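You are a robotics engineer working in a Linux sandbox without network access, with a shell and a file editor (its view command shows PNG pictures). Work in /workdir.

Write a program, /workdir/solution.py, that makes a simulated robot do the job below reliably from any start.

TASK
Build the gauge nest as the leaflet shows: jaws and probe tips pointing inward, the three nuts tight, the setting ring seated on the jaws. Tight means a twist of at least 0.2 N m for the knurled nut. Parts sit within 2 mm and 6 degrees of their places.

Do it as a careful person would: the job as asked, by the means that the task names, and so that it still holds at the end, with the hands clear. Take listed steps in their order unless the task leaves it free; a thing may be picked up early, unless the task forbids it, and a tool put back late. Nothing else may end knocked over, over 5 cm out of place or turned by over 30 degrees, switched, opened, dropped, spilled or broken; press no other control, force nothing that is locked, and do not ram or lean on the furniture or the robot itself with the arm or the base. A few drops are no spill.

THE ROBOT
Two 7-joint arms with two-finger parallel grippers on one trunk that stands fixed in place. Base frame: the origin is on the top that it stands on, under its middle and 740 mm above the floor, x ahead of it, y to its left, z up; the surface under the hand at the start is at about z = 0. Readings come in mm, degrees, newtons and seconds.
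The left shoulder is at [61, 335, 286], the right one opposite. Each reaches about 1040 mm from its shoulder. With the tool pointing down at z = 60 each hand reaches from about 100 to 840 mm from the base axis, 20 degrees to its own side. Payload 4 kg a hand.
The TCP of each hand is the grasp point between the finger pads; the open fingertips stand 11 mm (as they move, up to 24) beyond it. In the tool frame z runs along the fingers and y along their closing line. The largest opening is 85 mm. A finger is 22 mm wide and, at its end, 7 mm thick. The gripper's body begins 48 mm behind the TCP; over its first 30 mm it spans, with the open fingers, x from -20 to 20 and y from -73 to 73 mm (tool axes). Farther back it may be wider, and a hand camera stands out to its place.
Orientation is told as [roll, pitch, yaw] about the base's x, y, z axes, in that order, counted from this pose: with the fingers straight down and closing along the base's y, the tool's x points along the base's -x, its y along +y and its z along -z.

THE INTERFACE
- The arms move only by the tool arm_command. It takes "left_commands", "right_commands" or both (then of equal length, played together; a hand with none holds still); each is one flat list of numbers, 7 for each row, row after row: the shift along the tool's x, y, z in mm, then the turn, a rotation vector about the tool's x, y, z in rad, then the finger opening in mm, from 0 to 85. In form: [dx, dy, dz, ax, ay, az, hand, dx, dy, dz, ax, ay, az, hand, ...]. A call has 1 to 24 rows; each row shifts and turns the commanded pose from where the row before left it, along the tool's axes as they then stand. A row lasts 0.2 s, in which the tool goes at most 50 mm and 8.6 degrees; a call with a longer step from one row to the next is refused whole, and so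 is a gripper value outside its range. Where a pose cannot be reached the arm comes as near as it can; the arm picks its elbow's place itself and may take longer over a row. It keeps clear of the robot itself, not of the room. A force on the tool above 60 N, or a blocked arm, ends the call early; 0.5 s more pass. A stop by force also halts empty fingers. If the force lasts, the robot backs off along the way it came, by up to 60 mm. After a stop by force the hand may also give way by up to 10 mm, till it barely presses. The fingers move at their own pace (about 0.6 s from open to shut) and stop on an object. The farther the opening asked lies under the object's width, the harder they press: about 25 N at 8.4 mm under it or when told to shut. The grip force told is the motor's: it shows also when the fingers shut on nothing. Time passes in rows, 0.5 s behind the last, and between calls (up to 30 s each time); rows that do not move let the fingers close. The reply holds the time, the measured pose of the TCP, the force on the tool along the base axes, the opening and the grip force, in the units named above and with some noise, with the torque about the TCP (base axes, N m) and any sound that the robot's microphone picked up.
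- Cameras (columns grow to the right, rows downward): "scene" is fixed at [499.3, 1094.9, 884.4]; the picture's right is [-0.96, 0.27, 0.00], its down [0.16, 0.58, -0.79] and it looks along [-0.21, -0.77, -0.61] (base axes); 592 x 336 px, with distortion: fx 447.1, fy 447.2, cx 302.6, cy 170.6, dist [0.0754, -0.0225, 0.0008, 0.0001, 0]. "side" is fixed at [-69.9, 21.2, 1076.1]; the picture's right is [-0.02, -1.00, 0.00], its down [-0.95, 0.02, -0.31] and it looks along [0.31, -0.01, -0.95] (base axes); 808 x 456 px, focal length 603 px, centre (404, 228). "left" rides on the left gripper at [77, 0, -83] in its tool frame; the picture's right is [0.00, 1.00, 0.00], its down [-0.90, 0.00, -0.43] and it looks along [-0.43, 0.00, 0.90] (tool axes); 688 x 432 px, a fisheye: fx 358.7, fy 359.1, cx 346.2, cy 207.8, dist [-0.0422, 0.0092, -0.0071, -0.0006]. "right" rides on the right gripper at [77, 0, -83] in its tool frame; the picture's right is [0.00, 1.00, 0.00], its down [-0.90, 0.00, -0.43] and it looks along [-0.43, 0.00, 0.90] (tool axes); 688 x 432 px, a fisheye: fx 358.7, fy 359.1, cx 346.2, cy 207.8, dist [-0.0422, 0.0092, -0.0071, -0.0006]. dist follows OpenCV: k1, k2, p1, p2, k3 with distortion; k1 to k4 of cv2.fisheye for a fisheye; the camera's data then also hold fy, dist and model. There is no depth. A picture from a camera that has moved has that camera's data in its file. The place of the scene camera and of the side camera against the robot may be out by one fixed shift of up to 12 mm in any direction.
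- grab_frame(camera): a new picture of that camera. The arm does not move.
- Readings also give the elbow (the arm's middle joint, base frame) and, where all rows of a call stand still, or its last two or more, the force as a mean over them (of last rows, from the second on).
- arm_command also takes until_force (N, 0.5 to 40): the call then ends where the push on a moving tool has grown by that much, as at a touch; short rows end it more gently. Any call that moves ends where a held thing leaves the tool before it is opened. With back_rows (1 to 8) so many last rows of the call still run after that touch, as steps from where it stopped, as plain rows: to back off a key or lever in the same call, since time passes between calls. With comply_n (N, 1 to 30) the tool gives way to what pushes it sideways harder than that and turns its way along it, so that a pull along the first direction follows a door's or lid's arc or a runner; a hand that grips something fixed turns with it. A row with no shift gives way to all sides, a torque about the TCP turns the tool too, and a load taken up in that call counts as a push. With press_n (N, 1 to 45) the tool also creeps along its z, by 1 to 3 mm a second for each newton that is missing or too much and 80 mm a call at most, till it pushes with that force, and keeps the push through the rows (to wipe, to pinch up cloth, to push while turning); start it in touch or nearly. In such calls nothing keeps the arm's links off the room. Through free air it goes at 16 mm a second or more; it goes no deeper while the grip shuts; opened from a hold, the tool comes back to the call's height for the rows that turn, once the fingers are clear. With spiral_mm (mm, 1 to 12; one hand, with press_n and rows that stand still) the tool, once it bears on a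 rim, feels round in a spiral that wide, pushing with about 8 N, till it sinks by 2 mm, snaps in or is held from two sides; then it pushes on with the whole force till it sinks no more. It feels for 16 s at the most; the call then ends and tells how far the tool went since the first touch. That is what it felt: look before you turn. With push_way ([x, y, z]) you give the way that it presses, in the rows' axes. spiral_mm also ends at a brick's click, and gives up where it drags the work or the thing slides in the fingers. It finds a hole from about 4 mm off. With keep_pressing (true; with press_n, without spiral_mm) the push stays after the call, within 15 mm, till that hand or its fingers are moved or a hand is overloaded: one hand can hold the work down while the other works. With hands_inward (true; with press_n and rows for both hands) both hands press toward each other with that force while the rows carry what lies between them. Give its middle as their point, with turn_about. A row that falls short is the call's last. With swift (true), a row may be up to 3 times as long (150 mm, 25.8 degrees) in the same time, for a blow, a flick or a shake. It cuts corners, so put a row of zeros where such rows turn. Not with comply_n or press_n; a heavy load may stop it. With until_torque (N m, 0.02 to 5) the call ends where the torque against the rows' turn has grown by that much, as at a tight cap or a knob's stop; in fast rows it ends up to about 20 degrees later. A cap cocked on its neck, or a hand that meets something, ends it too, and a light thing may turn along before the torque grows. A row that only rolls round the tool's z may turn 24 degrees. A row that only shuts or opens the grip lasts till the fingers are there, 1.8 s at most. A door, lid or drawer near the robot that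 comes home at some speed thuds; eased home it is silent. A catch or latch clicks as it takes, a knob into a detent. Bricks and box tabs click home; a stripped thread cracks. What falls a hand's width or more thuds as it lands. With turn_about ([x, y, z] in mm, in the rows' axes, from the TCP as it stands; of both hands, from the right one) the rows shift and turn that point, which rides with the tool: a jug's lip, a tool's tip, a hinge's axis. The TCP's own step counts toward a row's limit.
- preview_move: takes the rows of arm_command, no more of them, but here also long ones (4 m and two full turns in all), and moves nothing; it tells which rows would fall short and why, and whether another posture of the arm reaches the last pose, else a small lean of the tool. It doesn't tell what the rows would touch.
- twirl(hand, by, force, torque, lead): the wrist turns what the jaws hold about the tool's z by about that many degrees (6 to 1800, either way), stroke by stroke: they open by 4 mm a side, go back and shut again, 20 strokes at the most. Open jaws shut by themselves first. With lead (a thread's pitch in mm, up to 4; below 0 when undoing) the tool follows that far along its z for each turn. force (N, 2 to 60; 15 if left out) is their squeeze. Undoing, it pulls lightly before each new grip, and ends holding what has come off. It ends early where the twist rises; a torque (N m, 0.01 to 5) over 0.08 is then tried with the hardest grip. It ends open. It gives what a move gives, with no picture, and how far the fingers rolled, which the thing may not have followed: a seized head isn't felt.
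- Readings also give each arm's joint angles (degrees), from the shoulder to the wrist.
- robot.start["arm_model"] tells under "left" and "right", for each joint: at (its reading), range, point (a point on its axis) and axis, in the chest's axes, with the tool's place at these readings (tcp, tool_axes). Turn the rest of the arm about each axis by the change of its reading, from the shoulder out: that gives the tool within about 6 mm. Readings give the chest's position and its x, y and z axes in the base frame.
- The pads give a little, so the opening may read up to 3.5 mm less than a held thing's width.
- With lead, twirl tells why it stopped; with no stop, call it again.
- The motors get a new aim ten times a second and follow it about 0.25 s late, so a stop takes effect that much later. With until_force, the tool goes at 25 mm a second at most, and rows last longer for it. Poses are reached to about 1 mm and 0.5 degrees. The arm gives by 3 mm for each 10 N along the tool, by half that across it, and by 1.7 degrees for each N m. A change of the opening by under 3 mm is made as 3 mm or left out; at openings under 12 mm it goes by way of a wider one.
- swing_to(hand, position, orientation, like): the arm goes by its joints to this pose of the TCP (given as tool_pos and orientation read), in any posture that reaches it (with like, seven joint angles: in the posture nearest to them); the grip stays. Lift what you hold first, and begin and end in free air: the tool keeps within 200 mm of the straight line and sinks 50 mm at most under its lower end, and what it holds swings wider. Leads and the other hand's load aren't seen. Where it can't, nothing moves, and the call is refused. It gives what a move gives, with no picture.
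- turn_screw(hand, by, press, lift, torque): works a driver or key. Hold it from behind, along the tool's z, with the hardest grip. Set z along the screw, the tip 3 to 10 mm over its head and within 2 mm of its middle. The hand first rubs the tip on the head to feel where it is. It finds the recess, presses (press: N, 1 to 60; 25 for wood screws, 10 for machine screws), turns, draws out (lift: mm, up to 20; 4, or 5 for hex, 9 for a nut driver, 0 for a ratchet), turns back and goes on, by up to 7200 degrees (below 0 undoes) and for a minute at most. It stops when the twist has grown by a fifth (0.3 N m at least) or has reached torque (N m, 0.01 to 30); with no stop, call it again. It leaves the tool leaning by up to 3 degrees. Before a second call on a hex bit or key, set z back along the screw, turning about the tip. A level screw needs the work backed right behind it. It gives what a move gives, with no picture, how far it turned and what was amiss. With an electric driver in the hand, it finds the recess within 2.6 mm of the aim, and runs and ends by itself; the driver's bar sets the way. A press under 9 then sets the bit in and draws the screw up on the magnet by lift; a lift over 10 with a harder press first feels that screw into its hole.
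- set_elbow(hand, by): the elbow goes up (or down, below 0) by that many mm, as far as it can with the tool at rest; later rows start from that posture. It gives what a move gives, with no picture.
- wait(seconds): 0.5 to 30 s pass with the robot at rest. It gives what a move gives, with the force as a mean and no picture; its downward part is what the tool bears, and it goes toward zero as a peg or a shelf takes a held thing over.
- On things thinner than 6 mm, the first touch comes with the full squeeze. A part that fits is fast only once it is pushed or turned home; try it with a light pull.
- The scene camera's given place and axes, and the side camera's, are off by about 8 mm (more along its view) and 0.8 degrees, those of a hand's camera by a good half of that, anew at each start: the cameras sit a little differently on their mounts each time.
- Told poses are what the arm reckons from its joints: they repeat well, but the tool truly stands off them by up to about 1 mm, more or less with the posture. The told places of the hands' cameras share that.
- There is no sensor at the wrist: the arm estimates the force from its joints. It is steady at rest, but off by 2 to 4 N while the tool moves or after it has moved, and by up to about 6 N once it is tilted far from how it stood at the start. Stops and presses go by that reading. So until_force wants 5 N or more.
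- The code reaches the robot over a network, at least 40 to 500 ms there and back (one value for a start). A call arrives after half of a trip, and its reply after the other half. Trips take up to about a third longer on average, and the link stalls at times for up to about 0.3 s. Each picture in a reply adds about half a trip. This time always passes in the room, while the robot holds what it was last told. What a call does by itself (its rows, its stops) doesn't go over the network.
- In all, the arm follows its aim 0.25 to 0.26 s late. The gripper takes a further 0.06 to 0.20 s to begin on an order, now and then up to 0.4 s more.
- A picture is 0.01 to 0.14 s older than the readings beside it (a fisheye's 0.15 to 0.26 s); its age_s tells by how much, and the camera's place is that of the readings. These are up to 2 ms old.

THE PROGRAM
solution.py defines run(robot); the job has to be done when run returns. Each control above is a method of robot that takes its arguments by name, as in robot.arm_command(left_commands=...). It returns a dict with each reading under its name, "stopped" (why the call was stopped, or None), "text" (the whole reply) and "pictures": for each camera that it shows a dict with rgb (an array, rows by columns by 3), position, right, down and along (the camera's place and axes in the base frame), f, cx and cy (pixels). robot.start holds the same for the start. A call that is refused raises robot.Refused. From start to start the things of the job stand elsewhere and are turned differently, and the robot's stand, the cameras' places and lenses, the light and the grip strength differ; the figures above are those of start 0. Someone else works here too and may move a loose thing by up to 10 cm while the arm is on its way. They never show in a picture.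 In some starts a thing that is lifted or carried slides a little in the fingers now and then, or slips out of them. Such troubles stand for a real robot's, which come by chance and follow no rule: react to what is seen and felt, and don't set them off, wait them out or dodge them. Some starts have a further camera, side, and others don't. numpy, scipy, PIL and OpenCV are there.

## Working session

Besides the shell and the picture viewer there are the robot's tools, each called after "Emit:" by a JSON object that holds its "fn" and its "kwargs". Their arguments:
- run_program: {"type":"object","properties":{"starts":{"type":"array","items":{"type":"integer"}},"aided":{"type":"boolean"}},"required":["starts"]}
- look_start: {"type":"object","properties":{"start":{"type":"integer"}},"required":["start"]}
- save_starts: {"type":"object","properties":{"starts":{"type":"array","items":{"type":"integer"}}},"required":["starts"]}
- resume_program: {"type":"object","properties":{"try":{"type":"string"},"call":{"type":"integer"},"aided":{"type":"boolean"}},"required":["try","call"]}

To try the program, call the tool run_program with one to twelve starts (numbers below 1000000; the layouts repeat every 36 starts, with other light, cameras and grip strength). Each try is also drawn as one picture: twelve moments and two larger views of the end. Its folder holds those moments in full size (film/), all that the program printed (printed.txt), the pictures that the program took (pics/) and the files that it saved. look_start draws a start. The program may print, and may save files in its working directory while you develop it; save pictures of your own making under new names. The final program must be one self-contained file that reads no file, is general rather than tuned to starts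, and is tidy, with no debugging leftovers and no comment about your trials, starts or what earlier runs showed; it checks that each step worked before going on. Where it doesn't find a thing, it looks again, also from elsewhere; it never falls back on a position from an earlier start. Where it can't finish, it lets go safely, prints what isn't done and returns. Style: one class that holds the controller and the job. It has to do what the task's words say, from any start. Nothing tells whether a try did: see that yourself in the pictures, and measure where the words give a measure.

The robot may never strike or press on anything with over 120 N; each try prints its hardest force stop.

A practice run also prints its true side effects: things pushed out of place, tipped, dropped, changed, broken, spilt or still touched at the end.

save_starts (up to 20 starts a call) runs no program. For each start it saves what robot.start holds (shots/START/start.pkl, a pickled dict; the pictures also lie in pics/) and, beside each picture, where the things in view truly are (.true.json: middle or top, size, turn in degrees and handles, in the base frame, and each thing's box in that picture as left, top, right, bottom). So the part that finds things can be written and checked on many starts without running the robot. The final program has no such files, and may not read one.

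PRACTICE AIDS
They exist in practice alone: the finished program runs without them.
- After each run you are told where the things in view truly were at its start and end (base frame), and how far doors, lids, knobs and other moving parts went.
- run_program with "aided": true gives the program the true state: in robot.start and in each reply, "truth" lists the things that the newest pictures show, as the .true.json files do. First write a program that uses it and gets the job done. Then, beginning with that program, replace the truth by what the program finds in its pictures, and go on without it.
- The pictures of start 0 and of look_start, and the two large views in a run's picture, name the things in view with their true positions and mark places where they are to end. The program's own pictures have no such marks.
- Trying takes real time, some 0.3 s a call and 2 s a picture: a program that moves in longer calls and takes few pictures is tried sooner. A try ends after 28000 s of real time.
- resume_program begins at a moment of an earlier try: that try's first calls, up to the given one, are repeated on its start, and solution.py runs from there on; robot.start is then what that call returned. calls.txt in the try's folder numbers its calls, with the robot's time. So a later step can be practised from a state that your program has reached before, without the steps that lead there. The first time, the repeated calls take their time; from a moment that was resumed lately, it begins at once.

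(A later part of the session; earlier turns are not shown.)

```bash
cd /workdir && cat src/c_vision.py src/d_arm.py dev/h3.py dev/h4.py dev/env.py
```

```text
# ---------------------------------------------------------------- pictures

def make_view(picture):
    """A picture with its camera; pose takes camera axes (right, down, along) to the base frame."""
    u, _, vt = np.linalg.svd(np.array([picture['right'], picture['down'], picture['along']], float).T)
    pose = shift(*picture['position'])
    pose[:3, :3] = u @ vt
    light = 255 * (np.asarray(picture['rgb'], np.float32) / 255) ** 1.4
    return Record(image=cv2.GaussianBlur(light, (0, 0), 0.7), clipped=light.max(2) > 250, pose=pose,
                  focal=np.array([picture['f'], picture.get('fy', picture['f'])]),
                  centre=np.array([picture['cx'], picture['cy']]),
                  dist=np.array(picture.get('dist', [0.0] * 5)), fisheye=picture.get('model') == 'fisheye', screens=[])


def lens_gain(view, t):
    k, t2 = view.dist, t * t
    return 1 + t2 * (k[0] + t2 * (k[1] + (t2 * (k[2] + t2 * k[3]) if view.fisheye else 0)))


def pixels(view, q):
    """Pixels of points given in the camera's axes; what the lens cannot see lands far outside."""
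    r = np.maximum(np.hypot(q[..., 0], q[..., 1]), 1e-9)
    angle = np.arctan2(r, q[..., 2])
    t = angle if view.fisheye else np.tan(np.minimum(angle, 1.0))
    radius = np.where(angle < (1.2 if view.fisheye else 0.85), t * lens_gain(view, t), 9.0)
    return q[..., :2] * (radius / r)[..., None] * view.focal + view.centre


def project(view, points):
    return pixels(view, carry(inverse(view.pose), points))


def on_level(view, px, z):
    """Where the rays of these pixels meet the level z."""
    m = (np.asarray(px, float) - view.centre) / view.focal
    t = radius = np.maximum(np.linalg.norm(m, axis=-1), 1e-9)
    for _ in range(6):
        t = radius / lens_gain(view, np.minimum(t, 1.3))
    angle = t if view.fisheye else np.arctan(t)
    ray = np.concatenate([m * (np.sin(angle) / radius)[..., None], np.cos(angle)[..., None]], -1)
    ray = ray @ view.pose[:3, :3].T
    return view.pose[:3, 3] + ray * ((z - view.pose[2, 3]) / np.minimum(ray[..., 2], -1e-3))[..., None]


def in_picture(view, px, margin=4):
    height, width = view.image.shape[:2]
    inside = (px >= margin).all(-1) & (px[..., 0] < width - margin) & (px[..., 1] < height - margin)
    if view.fisheye:
        inside &= np.linalg.norm((px - view.centre) / view.focal, axis=-1) < 0.93
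    return inside


def sample(image, px):
    flat = np.asarray(px, np.float32).reshape(-1, 2)
    padded = np.pad(flat, ((0, -len(flat) % 512 + 512), (0, 0))).reshape(-1, 512, 2)
    values = cv2.remap(image, padded, None, cv2.INTER_LINEAR, borderMode=cv2.BORDER_REPLICATE)
    return values.reshape(-1, *image.shape[2:])[:len(flat)].reshape(px.shape[:-1] + image.shape[2:])


def hidden(points, eye, solids):
    """Which points a convex solid hides from the eye."""
    out = np.zeros(len(points), bool)
    for solid in solids:
        depth = points @ solid[:, :3].T + solid[:, 3]
        slope = (eye @ solid[:, :3].T + solid[:, 3]) - depth
        cross = -depth / np.where(np.abs(slope) < 1e-9, 1e-9, slope)
        enter = np.where(slope < 0, cross, 0.0).max(1)
        leave = np.where(slope >= 0, cross, 1.0).min(1)
        out |= np.maximum(enter, 0.0) < np.minimum(leave, 1.0)
    return out


def moved_solids(pose, solids):
    back = inverse(pose)
    return [solid @ back for solid in solids]


def contour(shape, eye):
    """Points and directions on the shape's edges and on the flanks of its round rods, seen from eye."""
    points, tangents = [shape.points], [shape.tangents]
    for start, axis, radius, stations in shape.rods:
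        across = eye - start - axis * ((eye - start) @ axis)
        lean = min(radius / max(np.linalg.norm(across), 1e-6), 1.0)
        across = unit(across)
        for side in (-1, 1):
            flank = radius * (lean * across + side * np.sqrt(1 - lean ** 2) * np.cross(axis, across))
            points.append(start + flank + stations[:, None] * axis)
            tangents.append(np.tile(axis, (len(stations), 1)))
    return np.vstack(points), np.vstack(tangents)


def seen_edges(view, shape, pose):
    """The visible contour of a shape at a pose: indices, points, pixels and pixel normals."""
    to_camera = inverse(view.pose) @ pose
    eye = inverse(to_camera)[:3, 3]
    points, tangents = contour(shape, eye)
    q = carry(to_camera, points)
    px = pixels(view, q)
    along = pixels(view, q + 0.1 * tangents @ to_camera[:3, :3].T) - px
    scale = 0.1 * view.focal[0] / np.linalg.norm(q, axis=1)
    index = np.flatnonzero(in_picture(view, px) & (np.linalg.norm(along, axis=1) > 0.25 * scale))
    own = np.count_nonzero(~hidden(points, eye, shape.solids))
    index = index[~hidden(points[index], eye, shape.solids)]
    index = index[~hidden(carry(pose, points[index]), view.pose[:3, 3], view.screens)]
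    return Record(index=index, points=points[index], px=px[index], share=len(index) / max(own, 1),
                  normals=unit(along[index])[:, ::-1] * [1, -1])


def match_edges(view, px, normals, reach):
    """For each pixel: how far along its normal the best image edge lies, and how strong that is."""
    steps = np.arange(-reach - 1.0, reach + 1.01, 0.5)
    sideways = normals[:, ::-1] * [1, -1]
    line = px[:, None] + steps[None, :, None] * normals[:, None]
    profile = sum(sample(view.image, line + k * sideways[:, None]) for k in (-1.2, 0, 1.2)) / 3
    slope = np.linalg.norm(profile[:, 2:] - profile[:, :-2], axis=2)
    slope *= 80 / (12 + profile.mean((1, 2)))[:, None]
    before, here, after = slope[:, :-2], slope[:, 1:-1], slope[:, 2:]
    steps = steps[2:-2]
    worth = np.sqrt(here) * np.exp(-0.5 * (steps / (0.7 * reach)) ** 2) * (here >= before) * (here >= after)
    rows, best = np.arange(len(px)), worth.argmax(1)
    a, b, c = before[rows, best], here[rows, best], after[rows, best]
    offset = steps[best] + 0.25 * np.clip((a - c) / np.minimum(a - 2 * b + c, -1e-6), -1, 1)
    return offset, np.where(worth[rows, best] > 0, b, 0.0)


def edge_support(view, shape, pose):
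    """The share of a shape's visible edges that the picture bears out."""
    edges = seen_edges(view, shape, pose)
    if len(edges.px) < 12:
        return 0.0
    offset, strength = match_edges(view, edges.px, edges.normals, 2)
    return float(np.mean(ramp(strength, 2, 10) * (np.abs(offset) < 1.2)))


def fit_edges(scene, spread, reaches=(6, 4, 3, 2, 2)):
    """Fits parameters so that model edges fall on image edges.

    scene(x) lists (view, shape, pose); x starts at zero, and spread says how far it is expected to go.
    Gives x, and the share of the visible model edges that the pictures bear out.
    """
    x, weak = np.zeros(len(spread)), 1.0 / np.square(spread)
    support = 0.0
    for reach in reaches:
        sights = scene(x)
        edges = [seen_edges(*sight) for sight in sights]
        if sum(len(e.px) for e in edges) < 12:
            return x, 0.0

        def drift(sights_now):
            out = []
            for (view, shape, pose), e in zip(sights_now, edges):
                to_camera = inverse(view.pose) @ pose
                points = contour(shape, inverse(to_camera)[:3, 3])[0][e.index]
                out.append(((pixels(view, carry(to_camera, points)) - e.px) * e.normals).sum(1))
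            return np.concatenate(out)

        matches = [match_edges(sight[0], e.px, e.normals, reach) for sight, e in zip(sights, edges) if len(e.px)]
        offset, strength = (np.concatenate(part) for part in zip(*matches))
        jacobian = np.column_stack([drift(scene(x + 1e-3 * d)) / 1e-3 for d in np.eye(len(x))])
        trust = ramp(strength, 2, 10)
        step = np.zeros(len(x))
        for width in (0.6, 0.4, 0.3, 0.25):
            weight = trust / (1 + ((offset - jacobian @ step) / (width * reach)) ** 2) ** 2
            normal = jacobian.T @ (jacobian * weight[:, None]) + np.diag(weak)
            step = np.linalg.solve(normal, jacobian.T @ (weight * offset) - weak * x)
        x = x + step
        support = float(np.mean(trust * (np.abs(offset - jacobian @ step) < 1.0)))
    return x, support


# ---------------------------------------------------------------- arms

def joint_frames(arm, joints):
    """For rows of joint angles: the motion of each link from the model's own posture (n x 7 x 4 x 4)."""
    angles = np.radians(np.atleast_2d(joints) - arm.at)
    spins = Rotation.from_rotvec((angles[..., None] * arm.axes).reshape(-1, 3)).as_matrix().reshape(-1, 7, 3, 3)
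    frames = np.zeros((len(angles), 7, 4, 4))
    frames[..., :3, :3], frames[..., 3, 3] = spins, 1
    frames[..., :3, 3] = arm.points - (spins @ arm.points[..., None])[..., 0]
    for k in range(1, 7):
        frames[:, k] = frames[:, k - 1] @ frames[:, k]
    return frames


def joint_places(arm, frames):
    return (frames[..., :3, :3] @ arm.points[..., None])[..., 0] + frames[..., :3, 3]


def make_arm(model, chest, tool):
    """The arm's joints, told at the posture where all angles are zero and it stands straight up."""
    told = Record(at=np.array(model['at']), axes=unit(np.array(model['axis'])), tool=tool,
                  points=np.array(model['point']) + chest)
    frames = joint_frames(told, np.zeros(7))[0]
    points = joint_places(told, frames)
    axes = (frames[:, :3, :3] @ told.axes[..., None])[..., 0]
    arm = Record(at=np.zeros(7), axes=axes, points=points, tool=frames[6] @ tool, limits=np.array(model['range']),
                 signs=np.sign(axes[np.arange(7), [2, 1, 2, 1, 2, 1, 2]]),
                 shoulder=np.array([*points[0, :2], points[1, 2]]),
                 upper=points[3, 2] - points[1, 2], fore=points[5, 2] - points[3, 2])
    arm.wrist = carry(inverse(arm.tool), points[5])
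    return arm


def tool_at(arm, joints):
    return joint_frames(arm, joints)[:, 6] @ arm.tool


def settle(arm, joints, goals, rounds=4):
    """The postures next to these that put the tool at the goals, and whether they do."""
    for _ in range(rounds):
        frames = joint_frames(arm, joints)
        tools = frames[:, 6] @ arm.tool
        twist = Rotation.from_matrix(goals[..., :3, :3] @ tools[:, :3, :3].transpose(0, 2, 1)).as_rotvec()
        error = np.hstack([goals[..., :3, 3] - tools[:, :3, 3], 200 * twist])
        axes = (frames[..., :3, :3] @ arm.axes[..., None])[..., 0]
        jacobian = np.concatenate([np.cross(axes, tools[:, None, :3, 3] - joint_places(arm, frames)), 200 * axes], 2)
        gram = jacobian.transpose(0, 2, 1) @ jacobian + 25 * np.eye(6)
        joints = joints + np.degrees(jacobian @ np.linalg.solve(gram, error[..., None]))[..., 0]
    return joints, np.linalg.norm(error, axis=1) < 1.0


def joint_room(arm, joints):
    """Degrees left to the nearest joint limit; the elbow's count fourfold, as the reach hangs on them."""
    return (np.minimum(joints - arm.limits[:, 0], arm.limits[:, 1] - joints) * [1, 1, 1, 4, 1, 1, 1]).min(-1)


def postures(arm, tool, swivels=(0, -15, 15, -30, 30, -50, 50)):
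    """Elbow-up postures that reach a tool pose, and how far each swivels the elbow from straight up."""
    line = carry(tool, arm.wrist) - arm.shoulder
    span = np.linalg.norm(line)
    bend = np.degrees(np.arccos(np.clip((span ** 2 - arm.upper ** 2 - arm.fore ** 2) / (2 * arm.upper * arm.fore), -1, 1)))
    if not 14 < bend < arm.limits[3, 1]:
        return np.zeros((0, 7)), np.zeros(0)
    ahead, along = line / span, (arm.upper ** 2 - arm.fore ** 2 + span ** 2) / (2 * span)
    up, found = unit(Z - ahead * ahead[2]), []
    for swivel in swivels:
        upper = along * ahead + np.sqrt(arm.upper ** 2 - along ** 2) * (turn(ahead, swivel)[:3, :3] @ up)
        sign = 1 if upper[:2] @ line[:2] > 0 else -1
        pan = np.degrees(np.arctan2(sign * upper[1], sign * upper[0]))
        lean = sign * np.degrees(np.arccos(upper[2] / arm.upper))
        frame = turn(Z, pan) @ turn(Y, lean)
        fore = frame[:3, :3].T @ (line - upper)
        roll = np.degrees(np.arctan2(fore[1], fore[0]))
        rest = ((frame @ turn(Z, roll) @ turn(Y, bend))[:3, :3].T @ tool[:3, :3]) @ arm.tool[:3, :3].T
        for side in (1, -1):
            wrist = np.degrees([np.arctan2(side * rest[1, 2], side * rest[0, 2]), side * np.arccos(np.clip(rest[2, 2], -1, 1)),
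                                np.arctan2(side * rest[2, 1], -side * rest[2, 0])])
            if abs(wrist[0]) < 125:
                found.append([*(np.array([pan, lean, roll, bend, *wrist]) * arm.signs), swivel])
    found = np.array(found)
    joints, reached = settle(arm, found[:, :7], tool)
    good = reached & (joint_room(arm, joints) > 3)
    return joints[good], found[good, 7]


def aloofness(arm, joints):
    """How far the wrist and the elbow keep back from the front and out to the arm's own side."""
    places = joint_places(arm, joint_frames(arm, joints)) - arm.shoulder
    return (places[:, 5] + places[:, 3]) @ np.array([-0.7, np.sign(arm.shoulder[1]), 0])


# Balls (x, y, z, radius) that cover the hand with its camera and the wrist, in tool axes.
HAND_BALLS = np.array([(0, 0, -88, 42), (0, 0, -125, 46), (0, 0, -165, 48), (0, 0, -205, 48), (0, 0, -245, 50),
                       (0, 0, -280, 52), (86, 0, -98, 30), (55, 0, -120, 24), (55, -26, -162, 28),
                       (55, 26, -162, 28), (0, -38, -66, 27), (0, 38, -66, 27)], float)


def body_balls(arm, joints, opening, load=0):
    """Centres (n x m x 3) and radii of balls that cover the arm, and how many of the first belong to the hand.

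    With no opening the fingers are left out; load is the radius of a part between them.
    """
    hand = HAND_BALLS
    if opening is not None:
        half, tip = opening / 2, tip_reach(opening)
        fingers = [(0, side * y, z, r) for side in (-1, 1)
                   for y, z, r in ((half + 4, tip - 10, 13), (half + 8, tip - 28, 14), (half + 15, tip - 50, 23))]
        hand = np.vstack([hand, fingers, (0, 0, tip - 10, load)])
    frames = joint_frames(arm, joints)
    places, tools = joint_places(arm, frames), frames[:, 6] @ arm.tool
    shares = np.linspace(0, 1, 8)[:, None]
    centres = [hand[:, :3] @ tools[:, :3, :3].transpose(0, 2, 1) + tools[:, None, :3, 3],
               places[:, None, 5] + shares[:-1] * (places[:, None, 3] - places[:, None, 5]),
               places[:, None, 3] + shares[:-1] * (places[:, None, 1] - places[:, None, 3])]
    radii = [hand[:, 3], [58, 52, 48, 48, 48, 50, 56], [70, 60, 54, 54, 54, 54, 60]]
    return np.concatenate(centres, 1), np.concatenate(radii), len(hand)


def off_segment(points, a, b):
    a, line = np.asarray(a, float), np.asarray(b, float) - a
    share = np.clip(((points - a) * line).sum(-1) / (line * line).sum(-1), 0, 1)
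    return np.linalg.norm(points - a - share[..., None] * line, axis=-1)


def off_solid(points, solid):
    """A lower bound of the distance from a convex solid; below zero inside it."""
    return (points @ solid[:, :3].T + solid[:, 3]).max(-1)


TRUNK_BAR = solid_of(box_corners((-120, 78), (-29, 29), (85, 120)), 0)
TRUNK_FOOT = solid_of(np.vstack([circle((0, 0, z), Z, 52, np.arange(12) / 12)[0] for z in (-5, 90)]), 0)


def off_trunk(points):
    mast = off_segment(points, (-10, 0, 110), (-175, 0, 890)) - 22
    head = off_segment(points, (-172, -60, 896), (-172, 60, 896)) - 60
    return np.minimum.reduce([mast, head, off_solid(points, TRUNK_BAR), off_solid(points, TRUNK_FOOT)])


import zlib, traceback, os
class Counted:
    def __init__(s,robot,n=0): s.r=robot; s.n=n; s.start=robot.start; s.Refused=robot.Refused
    def __getattr__(s,k):
        f=getattr(s.r,k)
        def call(**a): s.n+=1; return f(**a)
        return call
def six(A,B):
    D=inverse(A)@B; return np.r_[D[:3,3],rotation_between(A,B)].round(1)
class Test(NestBuilder):
    nv=0; tag=''
    def note(s,*a): log(f'[{s.robot.n} {s.reading["time"]:.0f}s]',*a)
    def state(s):
        h=s.hand; r=s.reading
        return f'F {np.round(r[h+"_contact_force"],0)} Mz {r[h+"_wrist_torque"][2]} w {s.width(h)} err {(s.tool(h)-s.aim[h])[:3,3].round(1)} {(r["stopped"] or "")[:50]}'
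    def save(s):
        d={k:v for k,v in vars(s).items() if k not in('robot','reading','views','relief','phantoms')}
        d['bare']=np.any([s.bare,*map(shade_of,s.parts)],0)
        strip=lambda p:Record(**{**vars(p),'view':None})
        d['parts']=[strip(p) for p in s.parts]; d['held']=s.held and Record(**{**vars(s.held),'part':strip(s.held.part)})
        d['last']={k:v for k,v in s.reading.items() if k.startswith(('left','right','time'))}
        os.makedirs('st',exist_ok=True); open(f'st/{s.robot.n}.pz','wb').write(zlib.compress(pickle.dumps(d),1))
    def next_step(s):
        s.save()
        try: return super().next_step()
        except Setback as e: s.note('SETBACK',e); raise
    def look(s):
        v=super().look(); v.n=s.robot.n; os.makedirs('vw',exist_ok=True)
        pickle.dump(dict(jpg=cv2.imencode('.png',v.rgb)[1],hand=v.hand,tool=v.tool,pose=v.pose,focal=v.focal,centre=v.centre,dist=v.dist,screens=v.screens,tint=s.tint[v.hand],plate=s.plate),open(f'vw/{v.n}.pkl','wb'))
        return v
    def heed(s,r):
        if 'leant' in r['text'] or 'out of reach' in r['text'] or 'sound' in r['text'].lower(): log('   TEXT',[(k,v) for k,v in r.items() if not k.startswith(('left_','right_','chest')) and k not in('text','pictures','truth')])
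        return super().heed(r)
    def inspect(s,point,reach,unlike=(),aside=0.0):
        v=super().inspect(point,reach,unlike,aside); s.note('inspect',s.hand,point.round(),reach,'->',v.tool[:3,3].round() if v else None); return v
    def calibrate(s):
        m=s.mount[s.hand]; ok=super().calibrate(); s.note('calibrate',s.hand,ok,six(m,s.mount[s.hand]),s.plate[:3,3],round(heading(s.plate),2)); return ok
    def get_bearings(s):
        super().get_bearings(); s.note('STOCK',' '.join(f'{p.kind[0]}({p.pose[0,3]:.0f},{p.pose[1,3]:.0f}){p.score:.2f}' for p in sorted(s.parts,key=lambda p:p.kind)),bench_extent(s.bare,s.shoulders))
    def park(s,h):
        n=s.robot.n; super().park(h)
        if s.robot.n>n: s.note('park',h,s.aim[h][:3,3].round(),s.joints(h))
    def refine(s,p,v):
        P=p.pose; super().refine(p,v); s.note(' refine',p.kind,six(P,p.pose),round(p.score,2),p.seat)
    def pick(s,p):
        g=p.grasp; s.note('PICK',p.hand,p.part.kind,p.part.pose[:3,3].round(),'tilt %.0f w %d cost %.0f'%(np.degrees(np.arccos(min(-(g.pose@g.hold)[2,2],1))),g.width,p.cost),'seat %d'%p.seating.seat if hasattr(p,'seating') else 'MOVE')
        super().pick(p); s.note(' lifted',s.state())
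    def measure_hold(s,v):
        H=s.held.hold
        try: super().measure_hold(v)
        finally: s.note(' hold',six(inverse(H),inverse(s.held.hold)),'sup %.2f'%edge_support(v,SHAPES[s.held.kind],v.tool@inverse(s.held.hold)))
    def sight_plate(s,v):
        P=super().sight_plate(v); s.note(' plate',six(s.plate,P),'sup %.2f'%edge_support(s.screened(v),PLATE,P)); return P
    def send(s,steps,**o):
        r=super().send(steps,**o)
        if 'spiral_mm' in o: s.note('  spiral',s.state(),s.reading['text'][:200].replace('\n',' '))
        if 'until_torque' in o: s.note('  stroke',s.state(),s.joints(s.hand).round())
        if 'until_force' in o and r: s.note('  touch',s.tool(s.hand)[:3,3],s.state())
        return r
    def lower(s,g):
        ok=super().lower(g); s.note(' lower',ok,six(g,s.tool(s.hand))); return ok
    def twist(s):
        t=super().twist(); s.note('  twist',s.state()); return t
    def sits(s,p,V):
        ok=super().sits(p,V); W=[s.screened(v,p) for v in V]; sh=SHAPES[p.kind]
        x,sup=fit_edges(lambda x:[(v,sh,p.pose@nudge(x)) for v in W],(2,2,2,3,3,3),(4,3,2,2))
        s.note(' sits',p.kind,ok,x.round(1),'%.2f'%(sup/KINDS[p.kind].fair),'share %.2f'%max(seen_edges(v,sh,p.pose).share for v in W)); return ok
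    def release(s,pose,seat=None):
        s.note(' release',pose[:3,3].round(),seat); return super().release(pose,seat)
def restore(robot,path,cls=Test):
    b=cls.__new__(cls); vars(b).update(pickle.loads(zlib.decompress(open(path,'rb').read())))
    b.robot,b.reading,b.views,b.phantoms=Counted(robot,int(path.split('/')[-1][:-3])),{**b.last,'stopped':None},[],[]
    b.redraw_map=b.update_relief
    b.update_relief(); return b
def run(robot):
    RESUME=open('/workdir/dev/resume.txt').read().strip()
    b=restore(robot,RESUME) if RESUME else Test(Counted(robot))
    try: b.build()
    except Exception: log(traceback.format_exc()); print(traceback.format_exc()[-600:])
    b.note('END',b.not_done(),'cpu',time.process_time())
def run(robot):
    s=restore(robot,'/workdir/runs/012_start9/st/180.pz'); nut=[p for p in s.parts if p.kind=='nut' and p.seat is not None][0]
    hold=fitting_hold('nut'); plan=s.seat_plan('right','nut',hold,[nut.seat]); s.grip(35)
    s.travel(plan.joints,shift(z=HOVER)@s.plate@plan.place@hold)
    seat=s.sight_plate(s.look())@plan.place
    square=seat@shift(z=9+1.6+tip_reach(26))@DOWN
    log('q',s.joints('right')); s.move(square); log('q',s.joints('right'))
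    for d in (-24,-24,-24,-24,48,48,48,48,-96): s.roll(d); log('roll',d,s.joints('right').tolist(),s.state())
    s.roll(-72)
    for k in range(14):
        s.grip(14); st=s.roll(144 if k<13 else 72,until_torque=0.22); s.grip(35)
        now=rotation_between(square,s.aim['right'])[2]; s.roll(-72-now if k<13 else -now)
    hold=shift(*seat[:3,:3].T@(3*X))@shift(z=-1.5)@hold; n=0
    for k in range(16):
        s.move(seat@turn(Z,15)@hold); s.grip(12); M=[s.reading['right_wrist_torque'][2]]; W=[s.width('right')]
        for a in range(12,-16,-3):
            s.move(seat@turn(Z,a)@hold); M.append(s.reading['right_wrist_torque'][2]); W.append(s.width('right'))
        f=s.reading['right_gripper_force']; s.grip(35); log('deep',np.round(np.array(M)*100).astype(int),s.reading['right_wrist_torque'][2],'w',min(W),max(W),f); n+=min(M)<-0.33
        if n>=3: break
    for th in (0.25,0.25,0.3,0.3):
        s.move(seat@turn(Z,15)@hold); s.grip(12); m=s.reading['right_wrist_torque'][2]; st=s.move(seat@turn(Z,-15)@hold,twist=1.5,until_torque=th); log('   ',th,m,st); s.grip(35); log('   ',s.state())
    s.lift(70)
import sys,glob,pickle,json,time,os
_src=''.join(open(f).read() for f in sorted(glob.glob('/workdir/src/*.py'))); open('/workdir/dev/all.py','w').write(_src); exec(compile(_src,'/workdir/dev/all.py','exec'))
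exec(open('/workdir/dev/base.py').read())
sys.path.insert(0,'/workdir/dev')
from mont import mont
from cam import start,truth
LAY=json.load(open('/workdir/dev/layouts.json'))
def tool_of(r,h):
    T=shift(*r[h+'_tool_pos']); T[:3,:3]=Rotation.from_euler('xyz',r[h+'_orientation'],degrees=True).as_matrix(); return T@DOWN
def bgr(v): return np.ascontiguousarray(v.rgb[...,::-1])
def load_survey(path):
    D=pickle.load(open(glob.glob(f'/workdir/runs/{path}/survey.pkl')[0],'rb')); V=[]
    for d in D['views']:
        v=make_view(dict(rgb=d['rgb'],right=X,down=Y,along=Z,position=(0,0,0),f=d['focal'][0],fy=d['focal'][1],cx=d['centre'][0],cy=d['centre'][1],dist=d['dist'],model='fisheye'))
        v.hand,v.tool,v.screens=d['hand'],d['tool'],d['screens']; v.pose=v.tool@D['mount'][v.hand]
        v.colours,v.free=colours_of(v,D['tint'][v.hand]),open_pixels(v); V.append(v)
    D['views']=V; return Record(**D)
def true_parts(i): return [Record(kind=NAMES[t['name']],pose=true_pose(t),seat=None) for t in LAY[str(i%36)]['things'] if t['name'] in NAMES]
def draw(v,shape,pose,size=110,px=220,label=''):
    e=seen_edges(v,shape,pose); c=np.round(project(v,pose[:3,3])) if not len(e.px) else np.round((e.px.min(0)+e.px.max(0))/2); s=px/size
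    M=np.array([[s,0,-(c[0]-size/2)*s],[0,s,-(c[1]-size/2)*s]])
    im=cv2.warpAffine(bgr(v),M,(px,px),flags=cv2.INTER_CUBIC)
    for p in e.px@M[:,:2].T+M[:,2]: cv2.circle(im,(int(p[0]*16),int(p[1]*16)),10,(0,0,255),-1,cv2.LINE_AA,4)
    cv2.putText(im,label,(2,12),0,.42,(0,255,255)); return im
def load_view(run,n):
    d=pickle.load(open(f'/workdir/runs/{run}/vw/{n}.pkl','rb'))
    v=make_view(dict(rgb=cv2.imdecode(d['jpg'],1),right=X,down=Y,along=Z,position=(0,0,0),f=d['focal'][0],fy=d['focal'][1],cx=d['centre'][0],cy=d['centre'][1],dist=d['dist'],model='fisheye'))
    v.hand,v.tool,v.screens,v.pose,v.plate=d['hand'],d['tool'],d['screens'],d['pose'],d['plate']
    v.colours,v.free=colours_of(v,d['tint']),open_pixels(v); return v
```

```bash
cd /workdir && ls runs; cat dev/base.py dev/build.py dev/plan.py dev/all.sh; head -c 5000 runs/013_start9/log.txt
```

```text
003_start0
004_start0
005_start0
006_start0
007_start0
008_start0
009_start0
010_start1
010_start4
011_start13
011_start19
011_start2
011_start21
011_start25
011_start7
012_start9
013_start9
import json, pickle, time
np.set_printoptions(suppress=True, precision=2, linewidth=200)
NAMES={'stepped jaw':'jaw','knurled nut':'nut','probe cradle':'cradle','gauge probe':'probe','setting ring':'ring'}
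def layout_of(robot):
    D=json.load(open('/workdir/dev/layouts.json'))
    key=np.array(robot.start['right_tool_pos']+robot.start['left_tool_pos'])
    k=min(D,key=lambda k:np.abs(np.array(D[k]['key'])-key).sum())
    log('layout',k,np.abs(np.array(D[k]['key'])-key).sum())
    return D[k]
def true_pose(t):
    k=NAMES[t['name']]
    P=shift(*t['centre'][:2],7.0 if k=='probe' else 0)@turn(Z,t['yaw']+(180 if k in('jaw','probe') else 0))
    return P@shift(1.2) if k=='probe' else P
def dev_heights(L):
    px,py=L['plate']; H=np.zeros(MAP_SIZE,np.int16); x,y=MAP_POINTS[...,0],MAP_POINTS[...,1]
    for cx,cy,half in ((px+265,py-100,290),(px+249,py+488,215)):
        T=[t for t in L['things'] if t['name']=='leaflet' and abs(t['centre'][1]-cy)<150]
        if T: cx,cy,half=*T[0]['centre'][:2],215
        m=(np.abs(y-cy)<half)&(x>cx-110); H[m]=np.maximum(H[m],np.clip(2*(x[m]-cx+110),0,275))
    H[np.hypot(x-px-55,y-py-316)<45]=70
    H[(np.abs(x-px+45)<62)&(np.abs(y-py+394)<27)]=23
    H[(y<py-660)|(x>px+400)]=2000
    return H
def keep(name,view,**more):
    v=dict(vars(view)); v['image']=np.clip(255*(view.image/255)**(1/1.4),0,255).round().astype(np.uint8) if 'rgb' not in v else None; v.update(more)
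    pickle.dump(v,open(f'v_{name}.pkl','wb'))
_make_view=make_view
def make_view(p):
    v=_make_view(p); v.rgb=np.array(p['rgb']); return v
def log(*a):
    with open('log.txt','a') as f: print(*a,file=f)
import sys,glob
src=''.join(open(f).read() for f in sorted(glob.glob('/workdir/src/*.py')))
for extra in sys.argv[1:]: src+='\n\n'+open('/workdir/dev/'+extra+'.py').read()
compile(src,'solution.py','exec')
open('/workdir/solution.py','w').write(src)
print(len(src.splitlines()),'lines')
exec(open('/workdir/dev/env.py').read())
import builtins
def log(*a): pass
class Fake(NestBuilder):
    def __init__(s,i,jitter=0):
        s.L=LAY[str(i)]; st=start(i); super().__init__(Record(start=st)); s.reading=dict(st); s.ev=[]; s.dq=0
        s.plate=shift(*s.L['plate']); s.calibrated=set(HANDS); s.parts=[new_part(p.kind,p.pose) for p in true_parts(i)]
        for p in s.parts:
            if off_plate(s.plate,p.pose[:3,3])<-5: p.pose=shift(z=12)@p.pose
        s.update_relief()
        for h in HANDS:
            s.hand=h; s.lift(max(330-s.aim[h][2,3],0))
        s.park('left'); s.hand='right'; s.parked['right']=s.parking('right')[0]
    def chart(s,v): pass
    def update_relief(s):
        s.fixtures=np.maximum(dev_heights(s.L),heights_of([(PLATE,s.plate)])); s.relief=s.relief_without(None)
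    def put(s,q,T):
        h=s.hand; s.reading[h+'_joint angles']=list(q); s.reading[h+'_tool_pos']=list(T[:3,3]); s.reading[h+'_orientation']=list(Rotation.from_matrix((T@DOWN)[:3,:3]).as_euler('xyz',degrees=True)); s.aim[h]=T
    def swing(s,q,T): s.dq+=np.abs(q-s.joints(s.hand)).max(); s.put(q,T)
    def move(s,goal,**o):
        q,ok=settle(s.arms[s.hand],s.joints(s.hand)[None],goal,12)
        if not ok[0] or joint_room(s.arms[s.hand],q)[0]<0: s.ev.append('!short')
        s.put(q[0],goal)
    def grip(s,o): s.opening[s.hand]=min(o,85); s.reading[s.hand+'_grip_width']=o+SQUEEZE
    def look(s): return Record(screens=[],tool=np.eye(4),pose=s.aim[s.hand]@s.mount[s.hand])
    def inspect(s,*a): return None
    def refine(s,p,v): pass
    def measure_hold(s,v): pass
    def sight_plate(s,v): return s.plate
    def lower(s,g): s.move(g); return True
    def sits(s,p,v): return True
    def roll(s,d,**o): s.rr=abs(d); return 'x'
    def nip_up(s,*a): r=np.diff(s.roll_range(s.hand,s.joints(s.hand)))[0]; s.ev+=['r%d'%r]*int(r<240); return True
    def pick(s,p):
        g=p.grasp; t=np.degrees(np.arccos(min(-(g.pose@g.hold)[2,2],1)))
        s.ev.append(p.part.kind[0].upper() if 0 else (p.hand[0].upper() if p.hand=='left' else '')+p.part.kind[0]+('' if hasattr(p,'seating') else '[mv t%d w%d c%d u%d]'%(t,g.width,p.cost,turns_from_upright(g.rest)))+('(%d)'%p.cost if hasattr(p,'seating') and p.cost>200 else ''))
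        super().pick(p)
def why(f,kind):
    o=''
    for p in f.loose(kind):
        R=f.relief_without(p); G=moving_grasps(kind,p.pose,R); F=fitting_grasps(kind,p.pose,R)
        o+=f' yaw {heading(p.pose):.0f} fit {len(F)} mv {len(G)}'
        for h in HANDS:
            ik=[postures(f.arms[h],g.pose@g.hold)[0] for g in G]
            best=max([f.clearance(h,q,False).max() for q in ik if len(q)],default=-99)
            o+=f' | {h[0]}: ik {sum(len(q)>0 for q in ik)} gap {best:.0f} pick {sum(bool(f.pick_plan(h,p,g)) for g in G)} seat {bool(f.seat_plan(h,kind,fitting_hold(kind),f.free_seats(kind)))}'
    return o
if __name__=='__main__':
    for i in map(int,sys.argv[1:]):
        t=time.process_time(); f=Fake(i); out=[]
        try:
            while f.next_step(): assert len(f.ev)<45
            f.stand_clear(); f.ev.append('OK')
        except (Setback,AssertionError) as e: f.ev.append(f'<{e}>'+str([p.pose[:2,3].round() for p in f.loose(str(e).split(' ')[-1])])); f.ev=f.ev[-1:]+[str(f.L['plate']),why(f,str(e).split(' ')[-1])]
        print(i,'%.0fs dq%d'%(time.process_time()-t,f.dq),' '.join(f.ev).replace('<The gauge nest is built.>','OK')[:420],flush=True)
export OMP_NUM_THREADS=1 OPENBLAS_NUM_THREADS=1; cd /workdir; a=(); b=(); n=0; for i in "$@"; do if ((n++%2)); then a+=($i); else b+=($i); fi; done
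(python3 dev/plan.py ${a[@]} > /tmp/a.txt 2>&1 & python3 dev/plan.py ${b[@]} > /tmp/b.txt 2>&1; wait); cat /tmp/a.txt /tmp/b.txt | sort -n | sed 's/ u0\]/]/g; s/\[mv /[/g; s/array//g'
[184 421s]  plate [-0.1  0.2  0.3 -0.   0.   0.1] sup 0.92
q [ 23.8  23.1   1.7 116.1  -0.6  40.9 -22.1]
q [ 23.6  31.4   1.4 119.7  -1.   29.1 -21.9]
roll -24 [18.2, 31.6, -5.6, 119.5, 5.9, 29.4, -4.3] F [ 0. -1.  2.] Mz -0.01 w 35.1 err [0.2 0.1 0.1] 
roll -24 [13.6, 32.2, -12.1, 119.4, 13.3, 29.9, 12.7] F [-0. -1.  4.] Mz -0.04 w 35.1 err [0.1 0.2 0. ] 
roll -24 [9.1, 33.0, -18.5, 119.3, 20.4, 30.8, 29.6] F [-1. -1.  1.] Mz -0.16 w 35.1 err [ 0.2 -0.2  0.2] 
roll -24 [3.9, 34.4, -25.5, 119.1, 26.9, 32.1, 47.4] F [ 0. -1.  1.] Mz 0.0 w 35.1 err [ 0.4  0.1 -0.4] 
roll 48 [14.8, 32.0, -10.3, 119.3, 10.8, 29.8, 14.6] F [0. 0. 0.] Mz 0.0 w 35.1 err [0.7 0.4 0.1] 
roll 48 [24.6, 31.3, 3.0, 119.9, -3.2, 29.0, -19.5] F [-0. -2.  2.] Mz -0.03 w 35.1 err [ 0.5 -0.1 -0.3] 
roll 48 [34.0, 31.6, 16.1, 120.4, -17.3, 30.0, -53.3] F [ 0. -1.  2.] Mz -0.09 w 35.1 err [ 0.7 -0.1  0. ] 
roll 48 [44.5, 33.8, 31.0, 120.8, -31.6, 33.6, -87.1] F [ 1. -0.  3.] Mz 0.04 w 35.1 err [ 0.3  0.1 -0.6] 
roll -96 [17.9, 31.6, -6.1, 119.5, 6.5, 29.4, -28.3] F [ 0. -0.  2.] Mz -0.03 w 35.1 err [0.  0.6 0. ] 
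[197 441s]   stroke F [0. 0. 2.] Mz -0.07 w 25.6 err [ 0.6 -0.2 -0.7]  [ 33.  32.  14. 120. -16.  30. -79.]
[201 450s]   stroke F [1. 1. 0.] Mz -0.06 w 25.6 err [ 0.5  0.2 -0.8]  [ 33.  32.  14. 120. -16.  30. -79.]
[205 458s]   stroke F [ 1. -1.  3.] Mz 0.03 w 25.3 err [ 0.6 -0.1 -0.9]  [ 34.  32.  15. 120. -16.  30. -79.]
[209 467s]   stroke F [0. 0. 2.] Mz -0.06 w 24.9 err [ 0.5  0.4 -0.4]  [ 33.  32.  14. 120. -15.  30. -80.]
[213 476s]   stroke F [ 2. -2. -0.] Mz -0.04 w 25.3 err [ 0.6  0.1 -0.4]  [ 33.  32.  14. 120. -15.  30. -80.]
[217 484s]   stroke F [1. 0. 2.] Mz -0.01 w 25.6 err [ 0.6 -0.  -0.6]  [ 33.  32.  14. 120. -15.  30. -80.]
[221 492s]   stroke F [ 2. -0.  2.] Mz -0.07 w 25.6 err [ 0.8  0.1 -0.7]  [ 32.  32.  14. 120. -15.  30. -80.]
[225 502s]   stroke F [-1.  0.  2.] Mz 0.01 w 25.3 err [0.5 0.3 0. ]  [ 33.  32.  14. 120. -15.  30. -80.]
[229 509s]   stroke F [ 0. -1.  2.] Mz -0.03 w 24.9 err [ 0.3 -0.  -0.4]  [ 33.  32.  14. 120. -16.  30. -79.]
[233 518s]   stroke F [-0.  1.  1.] Mz -0.13 w 25.3 err [ 0.1  0.3 -0.4]  [ 33.  32.  14. 120. -15.  30. -80.]
[237 526s]   stroke F [-0. -0.  0.] Mz 0.05 w 25.6 err [ 0.3  0.4 -0.4]  [ 33.  32.  14. 120. -15.  30. -79.]
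[241 534s]   stroke F [ 2. -1.  1.] Mz -0.01 w 25.6 err [ 0.4 -0.2 -0.4]  [ 33.  32.  15. 120. -15.  30. -80.]
[245 542s]   stroke F [-1.  2.  1.] Mz -0.08 w 25.3 err [ 0.6  0.2 -0.4]  [ 33.  32.  14. 120. -16.  30. -79.]
[249 548s]   stroke F [1. 1. 2.] Mz 0.04 w 24.9 err [0. 0. 0.] stopped in row 2 (right hand): the torque grew by  [  6.  34. -23. 119.  25.  31.  16.]
deep [ -3   1   3  10  -3 -12  -3   1  -4  -9 -11] -0.13 w 25.6 25.6 43.3
deep [ -1  -5   3  -7   1  -5  -7 -13 -10  -8  -7] -0.01 w 25.6 25.6 42.7
deep [ -7 -15 -17  -7  -2 -13 -13   1  -7  -4  -8] -0.2 w 25.6 25.6 42.9
deep [ -8  -8  -6   3   0  -2  -3  -8 -11   2  -5] -0.14 w 25.6 25.6 43.0
deep [ -7 -18   0 -13  -4 -12 -12  -2  -7   6   1] -0.02 w 25.6 25.6 42.9
deep [-14 -11  -3  -8  -9 -10 -11  -5  -3 -14   2] 0.01 w 25.6 25.6 42.5
deep [  2  -4   0 -11 -15 -16  -1  -7 -10 -19  -7] -0.08 w 25.6 25.6 42.7
deep [ -2  -3  -4 -15  -6 -11  -4 -10 -13  -4   9] 0.04 w 25.6 25.6 42.7
deep [-11  -5  -5 -10  -4  -8  -5  -1   1  -2   1] -0.07 w 25.6 25.6 43.0
deep [-12   2   8   6   9   6  11   9   0  20  27] -0.01 w 24.9 25.6 43.2
deep [-24  39  46  39  38  28  20  20  11  15   1] -0.07 w 24.9 25.6 42.9
deep [10 24 33 31 47 29 24 14 13 19 -6] -0.02 w 24.9 25.6 42.8
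deep [-26  -4  16  32  45  11  27  15  14  -1  -1] -0.13 w 24.9 25.6 42.6
deep [-11  10  14  23  31  38  45  41  19  -7  -3] -0.06 w 24.9 25.6 42.8
deep [-17  -2   2   6  36  38  35  28  22   8   5] -0.05 w 24.9 25.6 42.5
deep [-23  -8   7  34  32  41  30  25   9  -1  21] 0.01 w 24.9 25.6 42.3
[462 790s]   stroke F [-1.  0.  1.] Mz -0.43 w 25.3 err [0. 0. 0.] stopped in row 3 (right hand): the torque grew by  [ 17.  32.  -7. 120.   6.  28. -15.]
    0.25 -0.27 stopped in row 3 (right hand): the torque grew by the amount asked; the commanded pose is now the measured one
    F [-0. -1.  1.] Mz -0.05 w 35.1 err [ 0.   0.  -0.1] 
[466 796s]   stroke F [-0. -0.  1.] Mz -0.27 w 24.9 err [0. 0. 0.] stopped in row 8 (right hand): the torque grew by  [ 20.  32.  -4. 120.   4.  28. -21.]
    0.25 0.01 stopped in row 8 (right hand): the torque grew by the amount asked; the commanded pose is now the measured one
    F [-0. -0.  1.] Mz -0.03 w 34.8 err [0. 0. 0.] 
[470 803s]   stroke F [-1. -0. -0.] Mz -0.3 w 24.9 err [0. 0. 0.] stopped in row 7 (right hand): the torque grew by  [ 20.  32.  -4. 120.   4.  28. -21.]
    0.3 -0.16 stopped in row 7 (right hand): the torque grew by the amount asked; the commanded pose is now the measured one
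    F [-1. -0.  0.] Mz -0.09 w 34.8 err [ 0.   0.  -0.1] 
[474 810s]   stroke F [-0. -2.  2.] Mz -0.3 w 24.9 err [0. 0. 0.] stopped in row 9 (right hand): the torque grew by  [ 20.  32.  -3. 120.   4.  28. -22.
```

View /workdir/start0/pics/000_side.png

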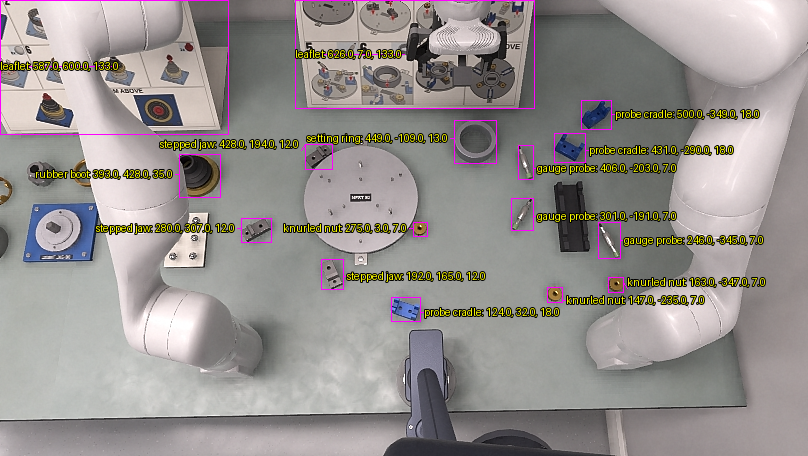

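```bash
cd /workdir && grep -l twirl runs/*/calls.txt; grep -h -A1 twirl runs/*/calls.txt | cut -c1-330 | head -30; grep -n twirl dev/*.py | cut -c1-260; ls runs/009_start0
```

```text
runs/007_start0/calls.txt
runs/008_start0/calls.txt
runs/009_start0/calls.txt
87 128.8 s twirl
88 160.3 s twirl
--
87 128.8 s twirl
88 160.3 s twirl
89 161.1 s arm_command
--
117 256.2 s twirl
118 256.3 s grab_frame
119 269.1 s twirl
120 269.1 s grab_frame
121 282.2 s twirl
122 282.2 s grab_frame
--
87 128.8 s twirl
88 160.3 s twirl
89 161.1 s arm_command
--
117 256.2 s twirl
118 256.3 s grab_frame
119 269.1 s twirl
120 269.1 s grab_frame
121 282.2 s twirl
122 282.2 s grab_frame
123 344.8 s twirl
124 344.8 s grab_frame
125 353.0 s twirl
126 353.1 s grab_frame
127 370.0 s twirl
128 370.0 s grab_frame
dev/h1.py:79:        b.reading=robot.twirl(hand=h,by=by,lead=1.0,torque=0.35); b.aim[h]=b.tool(h); print(b.reading['text'][-400:]); b.show(h,'twirl'); print(b.joints(h),[k for k in b.reading if not k.startswith(('left','right_'))])
calls.txt
film
film.png
pics
printed.txt
solution.py
```

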